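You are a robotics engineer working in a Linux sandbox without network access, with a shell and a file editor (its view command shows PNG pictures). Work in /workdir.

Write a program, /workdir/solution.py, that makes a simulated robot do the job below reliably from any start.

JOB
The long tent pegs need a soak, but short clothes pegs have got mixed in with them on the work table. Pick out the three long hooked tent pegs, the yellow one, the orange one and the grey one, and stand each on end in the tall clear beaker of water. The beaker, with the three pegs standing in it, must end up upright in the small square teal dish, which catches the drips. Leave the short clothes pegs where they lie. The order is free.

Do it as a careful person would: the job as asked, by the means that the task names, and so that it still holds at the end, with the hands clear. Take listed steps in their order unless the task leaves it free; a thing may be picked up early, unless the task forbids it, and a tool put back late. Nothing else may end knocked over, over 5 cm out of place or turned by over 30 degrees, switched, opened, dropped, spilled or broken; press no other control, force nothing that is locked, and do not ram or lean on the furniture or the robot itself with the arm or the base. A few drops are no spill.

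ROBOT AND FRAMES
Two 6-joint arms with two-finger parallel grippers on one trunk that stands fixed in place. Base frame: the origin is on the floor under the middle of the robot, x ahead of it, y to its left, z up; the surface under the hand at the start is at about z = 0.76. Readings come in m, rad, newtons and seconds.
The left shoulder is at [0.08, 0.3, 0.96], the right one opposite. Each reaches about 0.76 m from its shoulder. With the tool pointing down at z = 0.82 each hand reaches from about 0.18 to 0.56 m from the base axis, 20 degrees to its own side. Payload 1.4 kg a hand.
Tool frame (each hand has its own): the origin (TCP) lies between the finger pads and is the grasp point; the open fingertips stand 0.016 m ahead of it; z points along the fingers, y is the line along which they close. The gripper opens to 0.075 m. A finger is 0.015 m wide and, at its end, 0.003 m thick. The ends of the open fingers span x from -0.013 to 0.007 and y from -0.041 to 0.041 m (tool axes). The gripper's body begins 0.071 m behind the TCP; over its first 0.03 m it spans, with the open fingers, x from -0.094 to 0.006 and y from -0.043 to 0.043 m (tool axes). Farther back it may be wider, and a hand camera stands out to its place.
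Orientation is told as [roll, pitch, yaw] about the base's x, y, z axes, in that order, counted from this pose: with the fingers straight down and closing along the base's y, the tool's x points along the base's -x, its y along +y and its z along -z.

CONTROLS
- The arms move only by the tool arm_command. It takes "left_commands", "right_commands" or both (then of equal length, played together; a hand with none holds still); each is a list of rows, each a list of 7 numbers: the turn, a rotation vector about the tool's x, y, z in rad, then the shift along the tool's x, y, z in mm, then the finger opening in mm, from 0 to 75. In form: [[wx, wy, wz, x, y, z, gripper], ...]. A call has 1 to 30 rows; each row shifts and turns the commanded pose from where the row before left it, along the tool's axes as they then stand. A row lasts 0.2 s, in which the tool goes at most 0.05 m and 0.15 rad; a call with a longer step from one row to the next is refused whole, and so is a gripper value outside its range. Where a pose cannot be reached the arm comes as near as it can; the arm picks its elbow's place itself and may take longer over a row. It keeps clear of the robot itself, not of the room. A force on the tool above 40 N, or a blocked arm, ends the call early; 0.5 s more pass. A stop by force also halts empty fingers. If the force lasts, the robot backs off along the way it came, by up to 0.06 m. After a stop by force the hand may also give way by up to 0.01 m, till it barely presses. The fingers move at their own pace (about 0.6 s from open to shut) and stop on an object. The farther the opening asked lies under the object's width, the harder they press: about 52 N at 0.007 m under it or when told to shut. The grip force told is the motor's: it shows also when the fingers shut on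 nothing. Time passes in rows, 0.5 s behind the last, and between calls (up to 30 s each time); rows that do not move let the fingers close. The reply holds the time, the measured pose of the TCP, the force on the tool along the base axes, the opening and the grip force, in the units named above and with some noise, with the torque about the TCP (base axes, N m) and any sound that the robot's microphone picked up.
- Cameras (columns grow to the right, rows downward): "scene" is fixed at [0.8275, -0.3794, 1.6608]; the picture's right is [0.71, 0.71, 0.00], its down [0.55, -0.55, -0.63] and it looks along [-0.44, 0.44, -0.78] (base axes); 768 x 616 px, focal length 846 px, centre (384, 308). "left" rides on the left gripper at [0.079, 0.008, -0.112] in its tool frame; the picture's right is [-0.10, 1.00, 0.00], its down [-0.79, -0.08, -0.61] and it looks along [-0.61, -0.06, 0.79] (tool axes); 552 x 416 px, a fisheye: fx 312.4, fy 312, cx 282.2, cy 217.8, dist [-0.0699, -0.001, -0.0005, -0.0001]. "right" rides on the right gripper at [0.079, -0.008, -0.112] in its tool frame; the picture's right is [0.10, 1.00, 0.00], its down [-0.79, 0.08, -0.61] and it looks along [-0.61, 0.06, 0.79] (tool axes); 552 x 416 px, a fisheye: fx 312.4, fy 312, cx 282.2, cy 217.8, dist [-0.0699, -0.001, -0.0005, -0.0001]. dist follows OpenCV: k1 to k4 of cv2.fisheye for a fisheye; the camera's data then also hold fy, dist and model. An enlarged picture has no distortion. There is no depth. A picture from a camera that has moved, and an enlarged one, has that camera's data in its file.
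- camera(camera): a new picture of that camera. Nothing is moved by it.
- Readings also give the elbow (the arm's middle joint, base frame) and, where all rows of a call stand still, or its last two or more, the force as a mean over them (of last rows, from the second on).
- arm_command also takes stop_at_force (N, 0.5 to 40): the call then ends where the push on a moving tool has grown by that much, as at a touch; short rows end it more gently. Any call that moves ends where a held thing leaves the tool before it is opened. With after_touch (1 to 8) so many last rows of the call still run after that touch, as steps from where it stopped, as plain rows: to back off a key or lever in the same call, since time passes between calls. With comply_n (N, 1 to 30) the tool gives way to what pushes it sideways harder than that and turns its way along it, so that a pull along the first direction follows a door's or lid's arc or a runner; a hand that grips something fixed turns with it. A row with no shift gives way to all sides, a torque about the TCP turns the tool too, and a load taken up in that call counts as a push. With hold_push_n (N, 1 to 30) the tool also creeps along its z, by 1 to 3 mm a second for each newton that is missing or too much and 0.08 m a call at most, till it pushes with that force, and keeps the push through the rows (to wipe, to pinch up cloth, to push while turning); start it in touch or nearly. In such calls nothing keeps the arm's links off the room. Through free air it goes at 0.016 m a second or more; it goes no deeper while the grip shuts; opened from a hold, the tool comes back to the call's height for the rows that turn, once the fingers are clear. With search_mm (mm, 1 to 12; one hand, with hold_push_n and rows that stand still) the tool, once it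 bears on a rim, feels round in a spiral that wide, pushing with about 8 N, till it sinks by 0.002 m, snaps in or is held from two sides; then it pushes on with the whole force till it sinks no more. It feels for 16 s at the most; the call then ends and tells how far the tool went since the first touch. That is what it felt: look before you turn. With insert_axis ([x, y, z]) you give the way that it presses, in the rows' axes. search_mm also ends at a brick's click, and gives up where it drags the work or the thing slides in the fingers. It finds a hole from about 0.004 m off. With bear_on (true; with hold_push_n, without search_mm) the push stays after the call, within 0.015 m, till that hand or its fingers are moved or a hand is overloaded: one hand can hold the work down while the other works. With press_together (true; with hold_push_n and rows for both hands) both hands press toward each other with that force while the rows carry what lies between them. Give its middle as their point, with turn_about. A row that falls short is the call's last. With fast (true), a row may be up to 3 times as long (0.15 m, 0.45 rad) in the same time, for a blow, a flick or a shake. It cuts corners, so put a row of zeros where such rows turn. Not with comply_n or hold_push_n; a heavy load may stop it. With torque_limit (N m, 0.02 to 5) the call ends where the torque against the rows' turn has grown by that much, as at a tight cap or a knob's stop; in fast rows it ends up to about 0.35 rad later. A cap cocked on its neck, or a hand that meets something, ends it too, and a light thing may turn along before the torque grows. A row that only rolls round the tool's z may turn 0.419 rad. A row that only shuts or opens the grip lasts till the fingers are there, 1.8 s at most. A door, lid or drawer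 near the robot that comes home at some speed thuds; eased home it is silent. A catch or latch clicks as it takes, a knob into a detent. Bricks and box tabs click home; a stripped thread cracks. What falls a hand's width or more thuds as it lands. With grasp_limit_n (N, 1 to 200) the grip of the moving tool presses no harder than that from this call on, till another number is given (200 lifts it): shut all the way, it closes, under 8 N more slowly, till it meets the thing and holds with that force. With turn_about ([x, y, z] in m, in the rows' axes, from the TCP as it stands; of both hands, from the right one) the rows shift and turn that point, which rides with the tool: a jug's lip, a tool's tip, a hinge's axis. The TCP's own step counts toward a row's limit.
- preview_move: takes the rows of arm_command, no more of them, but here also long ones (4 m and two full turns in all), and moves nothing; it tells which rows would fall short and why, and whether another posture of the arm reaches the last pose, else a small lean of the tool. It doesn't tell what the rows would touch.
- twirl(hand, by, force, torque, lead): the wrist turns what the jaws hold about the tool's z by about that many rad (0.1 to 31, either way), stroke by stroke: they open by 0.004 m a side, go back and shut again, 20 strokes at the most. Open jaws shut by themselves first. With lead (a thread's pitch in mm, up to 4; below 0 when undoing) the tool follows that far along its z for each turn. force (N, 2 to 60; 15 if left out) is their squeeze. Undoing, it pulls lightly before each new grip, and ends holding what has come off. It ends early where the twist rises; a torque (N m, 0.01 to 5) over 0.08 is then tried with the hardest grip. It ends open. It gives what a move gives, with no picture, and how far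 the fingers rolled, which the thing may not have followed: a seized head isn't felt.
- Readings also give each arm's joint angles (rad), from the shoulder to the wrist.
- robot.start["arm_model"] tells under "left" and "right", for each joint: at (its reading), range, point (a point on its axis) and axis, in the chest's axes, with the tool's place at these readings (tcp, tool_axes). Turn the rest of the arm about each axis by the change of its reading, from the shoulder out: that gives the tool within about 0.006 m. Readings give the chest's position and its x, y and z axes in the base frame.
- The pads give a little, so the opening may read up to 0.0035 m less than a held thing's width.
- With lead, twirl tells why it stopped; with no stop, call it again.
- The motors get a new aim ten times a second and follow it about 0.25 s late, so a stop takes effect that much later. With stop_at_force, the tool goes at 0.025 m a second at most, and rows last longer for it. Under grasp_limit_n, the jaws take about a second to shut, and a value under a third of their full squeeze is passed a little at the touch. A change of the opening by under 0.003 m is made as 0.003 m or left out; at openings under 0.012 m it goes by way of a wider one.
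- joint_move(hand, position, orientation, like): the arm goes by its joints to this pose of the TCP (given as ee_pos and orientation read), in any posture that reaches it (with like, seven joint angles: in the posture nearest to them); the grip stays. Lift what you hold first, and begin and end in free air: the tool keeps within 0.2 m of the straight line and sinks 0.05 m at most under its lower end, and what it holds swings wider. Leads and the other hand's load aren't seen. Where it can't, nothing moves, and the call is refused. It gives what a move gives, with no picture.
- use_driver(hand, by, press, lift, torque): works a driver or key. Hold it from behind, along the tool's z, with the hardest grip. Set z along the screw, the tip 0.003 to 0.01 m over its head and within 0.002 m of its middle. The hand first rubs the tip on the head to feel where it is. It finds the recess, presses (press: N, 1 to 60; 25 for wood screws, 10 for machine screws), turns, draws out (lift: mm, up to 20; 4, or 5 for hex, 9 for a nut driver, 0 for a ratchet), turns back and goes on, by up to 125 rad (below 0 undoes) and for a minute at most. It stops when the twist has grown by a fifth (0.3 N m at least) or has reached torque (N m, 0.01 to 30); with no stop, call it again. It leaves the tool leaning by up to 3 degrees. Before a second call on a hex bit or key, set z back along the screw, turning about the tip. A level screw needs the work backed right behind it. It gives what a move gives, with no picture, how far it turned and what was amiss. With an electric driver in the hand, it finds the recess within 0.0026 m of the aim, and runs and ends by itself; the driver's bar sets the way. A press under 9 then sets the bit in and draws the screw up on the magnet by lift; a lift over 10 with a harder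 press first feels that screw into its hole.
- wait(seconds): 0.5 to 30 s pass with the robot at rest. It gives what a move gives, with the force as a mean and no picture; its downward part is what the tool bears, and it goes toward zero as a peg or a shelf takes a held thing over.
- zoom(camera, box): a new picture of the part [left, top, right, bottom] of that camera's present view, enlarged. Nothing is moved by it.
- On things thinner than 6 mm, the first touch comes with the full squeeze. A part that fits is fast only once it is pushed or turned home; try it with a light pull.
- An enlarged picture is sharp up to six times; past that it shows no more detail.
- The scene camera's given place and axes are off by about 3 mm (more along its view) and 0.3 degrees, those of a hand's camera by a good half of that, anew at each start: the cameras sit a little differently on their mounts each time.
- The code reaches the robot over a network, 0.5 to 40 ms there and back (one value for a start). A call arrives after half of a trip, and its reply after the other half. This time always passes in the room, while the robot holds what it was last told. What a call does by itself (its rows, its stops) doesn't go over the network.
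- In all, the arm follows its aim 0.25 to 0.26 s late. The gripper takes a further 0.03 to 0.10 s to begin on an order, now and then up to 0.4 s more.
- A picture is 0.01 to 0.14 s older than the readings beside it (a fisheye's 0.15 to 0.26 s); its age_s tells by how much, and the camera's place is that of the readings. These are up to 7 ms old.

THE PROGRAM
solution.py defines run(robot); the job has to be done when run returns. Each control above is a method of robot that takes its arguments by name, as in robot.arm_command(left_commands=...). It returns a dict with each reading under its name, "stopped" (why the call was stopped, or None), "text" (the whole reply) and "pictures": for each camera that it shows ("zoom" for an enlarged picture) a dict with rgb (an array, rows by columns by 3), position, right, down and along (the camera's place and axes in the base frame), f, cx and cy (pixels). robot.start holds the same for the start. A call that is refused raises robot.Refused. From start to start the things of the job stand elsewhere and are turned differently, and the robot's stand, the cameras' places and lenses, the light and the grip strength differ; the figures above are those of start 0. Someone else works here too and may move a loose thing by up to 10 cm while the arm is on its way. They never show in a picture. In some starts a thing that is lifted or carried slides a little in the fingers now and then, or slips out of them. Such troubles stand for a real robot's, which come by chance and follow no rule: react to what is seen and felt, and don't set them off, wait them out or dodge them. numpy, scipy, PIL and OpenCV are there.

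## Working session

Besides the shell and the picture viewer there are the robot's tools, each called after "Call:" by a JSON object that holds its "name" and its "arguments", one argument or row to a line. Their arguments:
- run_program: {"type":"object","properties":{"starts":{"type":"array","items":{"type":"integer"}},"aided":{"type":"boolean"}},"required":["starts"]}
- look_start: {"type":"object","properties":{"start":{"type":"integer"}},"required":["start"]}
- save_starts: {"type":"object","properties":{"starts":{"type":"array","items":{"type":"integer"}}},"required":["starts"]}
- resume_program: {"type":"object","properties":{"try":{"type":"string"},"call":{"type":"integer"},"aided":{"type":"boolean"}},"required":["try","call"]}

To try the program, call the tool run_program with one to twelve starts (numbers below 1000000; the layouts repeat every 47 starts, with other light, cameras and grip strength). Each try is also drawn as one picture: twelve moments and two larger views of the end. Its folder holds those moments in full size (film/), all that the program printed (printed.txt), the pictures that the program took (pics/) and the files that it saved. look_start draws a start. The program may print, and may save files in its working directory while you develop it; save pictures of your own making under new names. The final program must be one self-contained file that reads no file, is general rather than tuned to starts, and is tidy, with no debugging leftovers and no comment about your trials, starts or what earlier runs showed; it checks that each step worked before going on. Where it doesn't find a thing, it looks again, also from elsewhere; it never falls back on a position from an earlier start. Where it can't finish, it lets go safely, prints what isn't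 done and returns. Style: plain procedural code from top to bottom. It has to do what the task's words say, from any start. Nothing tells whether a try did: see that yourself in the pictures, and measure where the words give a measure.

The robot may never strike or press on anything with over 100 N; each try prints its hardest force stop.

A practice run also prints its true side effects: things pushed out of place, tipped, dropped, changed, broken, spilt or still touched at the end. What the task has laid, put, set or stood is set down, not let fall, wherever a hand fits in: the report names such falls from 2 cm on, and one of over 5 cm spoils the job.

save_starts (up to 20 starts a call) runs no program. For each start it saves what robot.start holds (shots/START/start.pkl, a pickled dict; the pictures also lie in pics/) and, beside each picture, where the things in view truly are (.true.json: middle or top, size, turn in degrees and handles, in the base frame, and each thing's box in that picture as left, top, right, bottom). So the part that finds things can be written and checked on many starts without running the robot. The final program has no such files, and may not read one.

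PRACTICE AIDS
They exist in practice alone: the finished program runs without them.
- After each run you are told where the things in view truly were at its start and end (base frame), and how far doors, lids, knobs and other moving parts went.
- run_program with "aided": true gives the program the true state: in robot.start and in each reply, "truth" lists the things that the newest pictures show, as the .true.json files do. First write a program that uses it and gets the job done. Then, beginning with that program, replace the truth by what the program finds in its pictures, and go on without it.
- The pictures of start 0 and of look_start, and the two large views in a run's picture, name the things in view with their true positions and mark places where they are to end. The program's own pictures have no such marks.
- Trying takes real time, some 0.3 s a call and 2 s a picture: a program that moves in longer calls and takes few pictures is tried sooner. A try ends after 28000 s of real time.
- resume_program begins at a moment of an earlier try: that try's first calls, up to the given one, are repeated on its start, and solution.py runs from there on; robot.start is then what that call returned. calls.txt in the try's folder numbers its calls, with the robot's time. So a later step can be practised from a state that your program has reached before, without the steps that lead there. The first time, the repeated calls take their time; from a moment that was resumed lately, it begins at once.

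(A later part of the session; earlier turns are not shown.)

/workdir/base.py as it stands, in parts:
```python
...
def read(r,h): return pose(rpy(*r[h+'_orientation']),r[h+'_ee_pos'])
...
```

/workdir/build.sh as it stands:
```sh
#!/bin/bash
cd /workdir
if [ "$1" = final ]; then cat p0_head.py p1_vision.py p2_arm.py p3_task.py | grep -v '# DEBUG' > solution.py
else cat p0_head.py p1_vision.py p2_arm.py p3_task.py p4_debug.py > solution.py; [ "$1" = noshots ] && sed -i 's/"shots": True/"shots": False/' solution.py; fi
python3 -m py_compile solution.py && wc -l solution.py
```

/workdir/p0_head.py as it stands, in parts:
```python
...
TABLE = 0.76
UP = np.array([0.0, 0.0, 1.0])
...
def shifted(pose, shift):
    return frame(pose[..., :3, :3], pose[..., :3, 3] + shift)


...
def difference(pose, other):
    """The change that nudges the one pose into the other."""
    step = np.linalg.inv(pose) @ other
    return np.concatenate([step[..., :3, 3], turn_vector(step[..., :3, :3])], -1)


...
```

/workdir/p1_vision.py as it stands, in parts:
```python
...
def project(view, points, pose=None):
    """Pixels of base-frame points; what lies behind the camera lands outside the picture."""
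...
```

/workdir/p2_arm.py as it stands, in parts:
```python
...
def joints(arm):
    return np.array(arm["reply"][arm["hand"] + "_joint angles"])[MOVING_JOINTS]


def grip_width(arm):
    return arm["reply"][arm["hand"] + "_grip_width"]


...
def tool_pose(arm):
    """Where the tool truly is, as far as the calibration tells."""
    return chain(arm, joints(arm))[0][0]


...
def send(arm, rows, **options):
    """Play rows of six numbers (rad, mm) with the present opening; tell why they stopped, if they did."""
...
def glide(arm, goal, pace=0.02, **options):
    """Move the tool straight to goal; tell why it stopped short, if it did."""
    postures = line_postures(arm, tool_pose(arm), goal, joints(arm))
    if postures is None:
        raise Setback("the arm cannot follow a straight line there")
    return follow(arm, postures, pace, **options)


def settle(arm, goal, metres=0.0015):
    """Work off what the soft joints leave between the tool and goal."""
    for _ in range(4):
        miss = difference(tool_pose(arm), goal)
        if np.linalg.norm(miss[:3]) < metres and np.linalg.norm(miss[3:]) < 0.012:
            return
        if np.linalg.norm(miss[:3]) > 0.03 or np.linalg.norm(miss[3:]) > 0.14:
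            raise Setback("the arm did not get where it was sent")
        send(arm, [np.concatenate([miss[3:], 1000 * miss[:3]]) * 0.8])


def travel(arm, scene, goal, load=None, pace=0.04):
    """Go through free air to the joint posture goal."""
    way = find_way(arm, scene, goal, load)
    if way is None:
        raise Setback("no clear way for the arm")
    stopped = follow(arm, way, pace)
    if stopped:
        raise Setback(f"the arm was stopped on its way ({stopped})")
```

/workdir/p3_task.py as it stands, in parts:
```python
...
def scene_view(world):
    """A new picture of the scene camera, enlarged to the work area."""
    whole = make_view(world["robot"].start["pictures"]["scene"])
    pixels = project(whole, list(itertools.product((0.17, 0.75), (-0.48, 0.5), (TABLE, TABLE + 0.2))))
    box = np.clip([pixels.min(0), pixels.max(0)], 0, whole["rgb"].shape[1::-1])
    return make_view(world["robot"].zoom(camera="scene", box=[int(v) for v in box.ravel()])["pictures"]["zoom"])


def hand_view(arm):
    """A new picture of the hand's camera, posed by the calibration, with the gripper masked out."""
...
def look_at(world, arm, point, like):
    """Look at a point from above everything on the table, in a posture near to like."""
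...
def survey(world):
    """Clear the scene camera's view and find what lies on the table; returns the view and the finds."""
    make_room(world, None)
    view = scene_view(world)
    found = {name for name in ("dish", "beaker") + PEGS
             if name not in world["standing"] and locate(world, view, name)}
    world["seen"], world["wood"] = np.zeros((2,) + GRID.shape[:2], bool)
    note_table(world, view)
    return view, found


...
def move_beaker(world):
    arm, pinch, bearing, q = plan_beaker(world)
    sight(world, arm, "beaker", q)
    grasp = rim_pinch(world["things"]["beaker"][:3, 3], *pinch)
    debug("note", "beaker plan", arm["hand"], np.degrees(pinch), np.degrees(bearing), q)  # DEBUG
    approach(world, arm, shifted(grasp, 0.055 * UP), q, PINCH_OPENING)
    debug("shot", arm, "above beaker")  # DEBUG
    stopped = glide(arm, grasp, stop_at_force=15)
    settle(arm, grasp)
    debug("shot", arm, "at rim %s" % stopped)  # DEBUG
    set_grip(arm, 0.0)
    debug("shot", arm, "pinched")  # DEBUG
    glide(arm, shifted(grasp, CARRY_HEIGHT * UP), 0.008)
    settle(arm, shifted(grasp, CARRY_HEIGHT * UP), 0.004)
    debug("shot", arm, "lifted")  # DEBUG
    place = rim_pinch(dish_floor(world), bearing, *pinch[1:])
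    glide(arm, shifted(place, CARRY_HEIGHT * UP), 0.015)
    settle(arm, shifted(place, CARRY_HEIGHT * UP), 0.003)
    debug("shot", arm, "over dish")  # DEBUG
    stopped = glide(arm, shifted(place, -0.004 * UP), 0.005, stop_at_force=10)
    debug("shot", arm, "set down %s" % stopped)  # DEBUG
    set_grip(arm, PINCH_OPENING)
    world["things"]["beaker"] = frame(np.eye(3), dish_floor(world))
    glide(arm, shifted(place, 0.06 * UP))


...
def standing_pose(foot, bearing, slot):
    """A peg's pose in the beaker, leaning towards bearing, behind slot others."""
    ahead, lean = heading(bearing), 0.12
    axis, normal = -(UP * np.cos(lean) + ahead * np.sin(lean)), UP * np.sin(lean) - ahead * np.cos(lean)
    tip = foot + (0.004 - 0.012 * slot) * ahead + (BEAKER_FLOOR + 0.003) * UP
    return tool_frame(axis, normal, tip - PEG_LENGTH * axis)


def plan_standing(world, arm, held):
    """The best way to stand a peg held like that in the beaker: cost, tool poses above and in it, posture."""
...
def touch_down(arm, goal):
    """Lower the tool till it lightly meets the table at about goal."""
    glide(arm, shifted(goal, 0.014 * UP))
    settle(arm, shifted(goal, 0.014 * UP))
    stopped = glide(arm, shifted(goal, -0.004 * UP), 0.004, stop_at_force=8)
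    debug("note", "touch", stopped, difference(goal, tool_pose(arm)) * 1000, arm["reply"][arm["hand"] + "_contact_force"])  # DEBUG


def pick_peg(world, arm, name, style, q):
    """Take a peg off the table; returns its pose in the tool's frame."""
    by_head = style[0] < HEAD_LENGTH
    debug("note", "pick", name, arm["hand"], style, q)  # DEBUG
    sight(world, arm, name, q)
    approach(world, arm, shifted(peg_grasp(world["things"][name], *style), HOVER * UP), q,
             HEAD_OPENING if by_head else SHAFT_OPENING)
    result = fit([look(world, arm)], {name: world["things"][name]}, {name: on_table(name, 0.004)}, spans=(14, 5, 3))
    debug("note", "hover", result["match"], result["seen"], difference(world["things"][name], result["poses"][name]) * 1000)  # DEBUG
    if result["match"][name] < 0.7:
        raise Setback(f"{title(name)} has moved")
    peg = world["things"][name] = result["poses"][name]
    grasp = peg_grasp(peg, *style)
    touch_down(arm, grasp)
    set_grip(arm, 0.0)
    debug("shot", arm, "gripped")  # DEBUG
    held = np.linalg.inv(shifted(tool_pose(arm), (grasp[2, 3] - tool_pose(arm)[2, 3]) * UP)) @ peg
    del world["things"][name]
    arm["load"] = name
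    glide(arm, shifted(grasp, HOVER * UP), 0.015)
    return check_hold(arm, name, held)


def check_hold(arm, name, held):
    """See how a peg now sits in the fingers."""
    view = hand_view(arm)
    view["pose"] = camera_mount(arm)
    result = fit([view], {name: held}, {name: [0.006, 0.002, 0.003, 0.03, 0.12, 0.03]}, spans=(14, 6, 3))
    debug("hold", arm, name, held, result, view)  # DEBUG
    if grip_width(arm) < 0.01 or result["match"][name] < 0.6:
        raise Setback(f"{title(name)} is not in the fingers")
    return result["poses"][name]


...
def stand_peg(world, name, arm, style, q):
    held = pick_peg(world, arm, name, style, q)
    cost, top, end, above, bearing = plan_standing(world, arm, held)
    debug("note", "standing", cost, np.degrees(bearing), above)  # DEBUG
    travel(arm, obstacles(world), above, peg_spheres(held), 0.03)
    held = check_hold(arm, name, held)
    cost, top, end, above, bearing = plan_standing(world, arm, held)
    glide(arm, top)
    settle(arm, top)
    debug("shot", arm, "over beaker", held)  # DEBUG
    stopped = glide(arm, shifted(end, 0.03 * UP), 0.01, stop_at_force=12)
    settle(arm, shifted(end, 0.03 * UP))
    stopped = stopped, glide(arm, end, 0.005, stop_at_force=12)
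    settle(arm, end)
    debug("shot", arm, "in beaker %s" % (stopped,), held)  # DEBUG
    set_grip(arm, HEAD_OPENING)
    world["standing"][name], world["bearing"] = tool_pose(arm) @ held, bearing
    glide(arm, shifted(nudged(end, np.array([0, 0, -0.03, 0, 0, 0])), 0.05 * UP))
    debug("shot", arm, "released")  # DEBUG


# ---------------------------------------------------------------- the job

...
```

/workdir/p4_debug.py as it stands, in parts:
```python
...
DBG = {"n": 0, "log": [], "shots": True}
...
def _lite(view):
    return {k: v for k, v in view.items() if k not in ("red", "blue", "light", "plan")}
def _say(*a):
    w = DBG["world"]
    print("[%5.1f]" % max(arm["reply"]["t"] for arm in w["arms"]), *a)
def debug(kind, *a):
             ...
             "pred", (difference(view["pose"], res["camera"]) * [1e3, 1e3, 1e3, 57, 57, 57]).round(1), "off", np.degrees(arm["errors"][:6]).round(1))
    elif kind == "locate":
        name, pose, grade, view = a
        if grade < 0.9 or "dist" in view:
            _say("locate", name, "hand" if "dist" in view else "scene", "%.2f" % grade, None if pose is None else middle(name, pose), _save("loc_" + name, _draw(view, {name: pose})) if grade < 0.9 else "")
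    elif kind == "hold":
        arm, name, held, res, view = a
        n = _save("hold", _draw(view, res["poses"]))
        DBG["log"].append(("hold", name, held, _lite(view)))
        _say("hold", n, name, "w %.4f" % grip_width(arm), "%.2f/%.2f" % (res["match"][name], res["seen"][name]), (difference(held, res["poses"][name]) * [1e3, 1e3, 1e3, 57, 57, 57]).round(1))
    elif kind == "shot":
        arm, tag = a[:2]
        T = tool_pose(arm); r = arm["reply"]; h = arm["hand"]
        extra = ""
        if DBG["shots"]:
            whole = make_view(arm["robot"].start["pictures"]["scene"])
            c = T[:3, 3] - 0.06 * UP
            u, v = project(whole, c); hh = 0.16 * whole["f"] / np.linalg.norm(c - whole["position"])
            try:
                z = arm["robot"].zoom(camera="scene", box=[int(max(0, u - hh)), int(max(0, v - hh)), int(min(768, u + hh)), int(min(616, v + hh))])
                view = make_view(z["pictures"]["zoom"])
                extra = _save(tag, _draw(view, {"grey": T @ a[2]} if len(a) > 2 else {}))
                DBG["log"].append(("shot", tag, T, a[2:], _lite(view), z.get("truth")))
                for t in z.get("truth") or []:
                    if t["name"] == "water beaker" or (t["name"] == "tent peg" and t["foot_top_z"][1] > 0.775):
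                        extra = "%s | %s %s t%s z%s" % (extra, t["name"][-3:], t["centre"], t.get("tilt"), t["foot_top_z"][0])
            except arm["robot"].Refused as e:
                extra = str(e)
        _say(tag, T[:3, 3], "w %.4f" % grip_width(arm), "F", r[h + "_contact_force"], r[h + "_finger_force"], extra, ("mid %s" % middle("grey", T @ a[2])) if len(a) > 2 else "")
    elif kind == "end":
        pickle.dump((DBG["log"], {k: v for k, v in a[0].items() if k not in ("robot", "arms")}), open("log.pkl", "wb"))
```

```bash
cd /workdir && python3 - <<'EOF'
import re
s=open('p2_arm.py').read()
a=s.index('def settle('); b=s.index('def travel(')
s=s[:a]+'''def settle(arm, goal, metres=0.002, give=0.03):
    """Close in on goal in small steps; False if the tool falls behind by more than give, as when blocked."""
    lag = np.zeros(3)
    for _ in range(8 + int(abs(goal[2, 3] - tool_pose(arm)[2, 3]) / 0.012)):
        tool = tool_pose(arm)
        miss = difference(tool, goal)
        if np.linalg.norm(miss[:3]) < metres and np.linalg.norm(miss[3:]) < 0.015:
            break
        step = np.clip(goal[:3, 3] - tool[:3, 3], -0.012, 0.012)
        stopped = send(arm, [[*np.clip(miss[3:], -0.05, 0.05), *(1000 * step @ tool[:3, :3])]])
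        lag += step - (tool_pose(arm) - tool)[:3, 3]
        if stopped or np.linalg.norm(lag) > give:
            send(arm, [[0, 0, 0, *(-700 * lag @ tool[:3, :3])]])
            debug("note", "blocked", lag * 1000, (goal - tool_pose(arm))[:3, 3] * 1000, stopped)  # DEBUG
            return False
    debug("settled", arm, goal, lag, _)  # DEBUG
    return True


def press_down(arm):
    """Lower the tool till it bears lightly on what is under it."""
    for _ in range(3):
        tool = tool_pose(arm)
        send(arm, np.zeros((8, 6)), hold_push_n=2, insert_axis=(-tool[2, :3]).tolist())
        debug("note", "press", (tool_pose(arm) - tool)[:3, 3] * 1000, arm["reply"][arm["hand"] + "_contact_force"], arm["reply"]["stopped"])  # DEBUG
        if tool[2, 3] - tool_pose(arm)[2, 3] < 0.002:
            return


'''+s[b:]
open('p2_arm.py','w').write(s)

s=open('p3_task.py').read()
s=s.replace('''    stopped = glide(arm, grasp, stop_at_force=15)
    settle(arm, grasp)
''','''    stopped = settle(arm, grasp)
''')
s=s.replace('''    stopped = glide(arm, shifted(place, -0.004 * UP), 0.005, stop_at_force=10)
''','''    stopped = settle(arm, shifted(place, 0.006 * UP))
    press_down(arm)
''')
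s=s.replace('''    stopped = glide(arm, shifted(goal, -0.004 * UP), 0.004, stop_at_force=8)
''','''    stopped = settle(arm, shifted(goal, 0.005 * UP))
    press_down(arm)
''')
s=s.replace("{name: [0.006, 0.002, 0.003, 0.03, 0.12, 0.03]}","{name: [0.006, 0.002, 0, 0, 0, 0.03]}")
s=s.replace('''    if grip_width(arm) < 0.01 or result["match"][name] < 0.6:''','''    if grip_width(arm) < 0.01:''')
s=s.replace('''    held = check_hold(arm, name, held)
    cost, top, end, above, bearing = plan_standing(world, arm, held)
''','''    check_hold(arm, name, held)
''')
s=s.replace('''    stopped = glide(arm, shifted(end, 0.03 * UP), 0.01, stop_at_force=12)
    settle(arm, shifted(end, 0.03 * UP))
    stopped = stopped, glide(arm, end, 0.005, stop_at_force=12)
    settle(arm, end)
''','''    debug("data", "hanging", arm, name, held)  # DEBUG
    stopped = settle(arm, end)
''')
s=s.replace("(0.004 - 0.012 * slot)","(-0.011 * slot)")
s=s.replace('''    pixels = project(whole, list(itertools.product((0.17, 0.75), (-0.48, 0.5), (TABLE, TABLE + 0.2))))
''','''    pixels = project(whole, [*itertools.product((0.17, 0.75), (-0.48, 0.5), (TABLE, TABLE + 0.2)), (0.2, 0, 1.15)])
''')
s=s.replace('''    view = scene_view(world)
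    found =''','''    view = scene_view(world)
    debug("data", "survey", None, None, None, view)  # DEBUG
    found =''')
s=s.replace('''    debug("shot", arm, "above beaker")  # DEBUG
''','''    debug("data", "above beaker", arm, "beaker", None)  # DEBUG
''')
s=s.replace('''    debug("shot", arm, "over dish")  # DEBUG
''','''    debug("data", "over dish", arm, "beaker", np.linalg.inv(grasp) @ world["things"]["beaker"])  # DEBUG
''')
s=s.replace('''    debug("shot", arm, "released")  # DEBUG
''','''    debug("shot", arm, "released")  # DEBUG
    look_at(world, arm, world["things"]["beaker"][:3, 3] + 0.08 * UP, joints(arm))  # DEBUG
    debug("data", "from above", arm, name, None)  # DEBUG
''')
open('p3_task.py','w').write(s)

s=open('p4_debug.py').read()
s=s.replace('''    elif kind == "end":''','''    elif kind == "settled":
        arm, goal, lag, n = a
        miss = difference(tool_pose(arm), goal)
        if np.linalg.norm(miss[:3]) > 0.003 or np.linalg.norm(lag) > 0.015: _say("settled", n, "miss", (miss * [1e3, 1e3, 1e3, 57, 57, 57]).round(1), "lag", (lag * 1000).round(0))
    elif kind == "data":
        import copy
        tag, arm, name, held = a[:4]
        w = DBG["world"]
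        view = a[4] if len(a) > 4 else scene_view(w)
        hv = hand_view(arm) if arm else None
        truth = w["robot"].zoom(camera="scene", box=[0, 0, 768, 616]).get("truth")
        DBG["log"].append(dict(tag=tag, name=name, held=held, scene=_lite(view), hand=hv and _lite(hv), truth=truth, things=copy.deepcopy(w["things"]), standing=copy.deepcopy(w["standing"]),
                               arms=[{k: v for k, v in x.items() if k != "robot"} | {"reply": {k: v for k, v in x["reply"].items() if k != "pictures"}} for x in w["arms"]], which=arm and arm["hand"]))
        if arm: _say("data", tag, len(DBG["log"]) - 1, [(t["name"][-3:], t["centre"], t.get("tilt")) for t in truth or [] if t["name"] in ("water beaker", "change dish") or (t["name"] == "tent peg" and t["foot_top_z"][1] > 0.775)])
    elif kind == "end":''')
s=s.replace('''        DBG["log"].append(("hold", name, held, _lite(view)))
''','').replace('''                DBG["log"].append(("shot", tag, T, a[2:], _lite(view), z.get("truth")))
''','')
open('p4_debug.py','w').write(s)
EOF
./build.sh
```

```text
1196 solution.py
```

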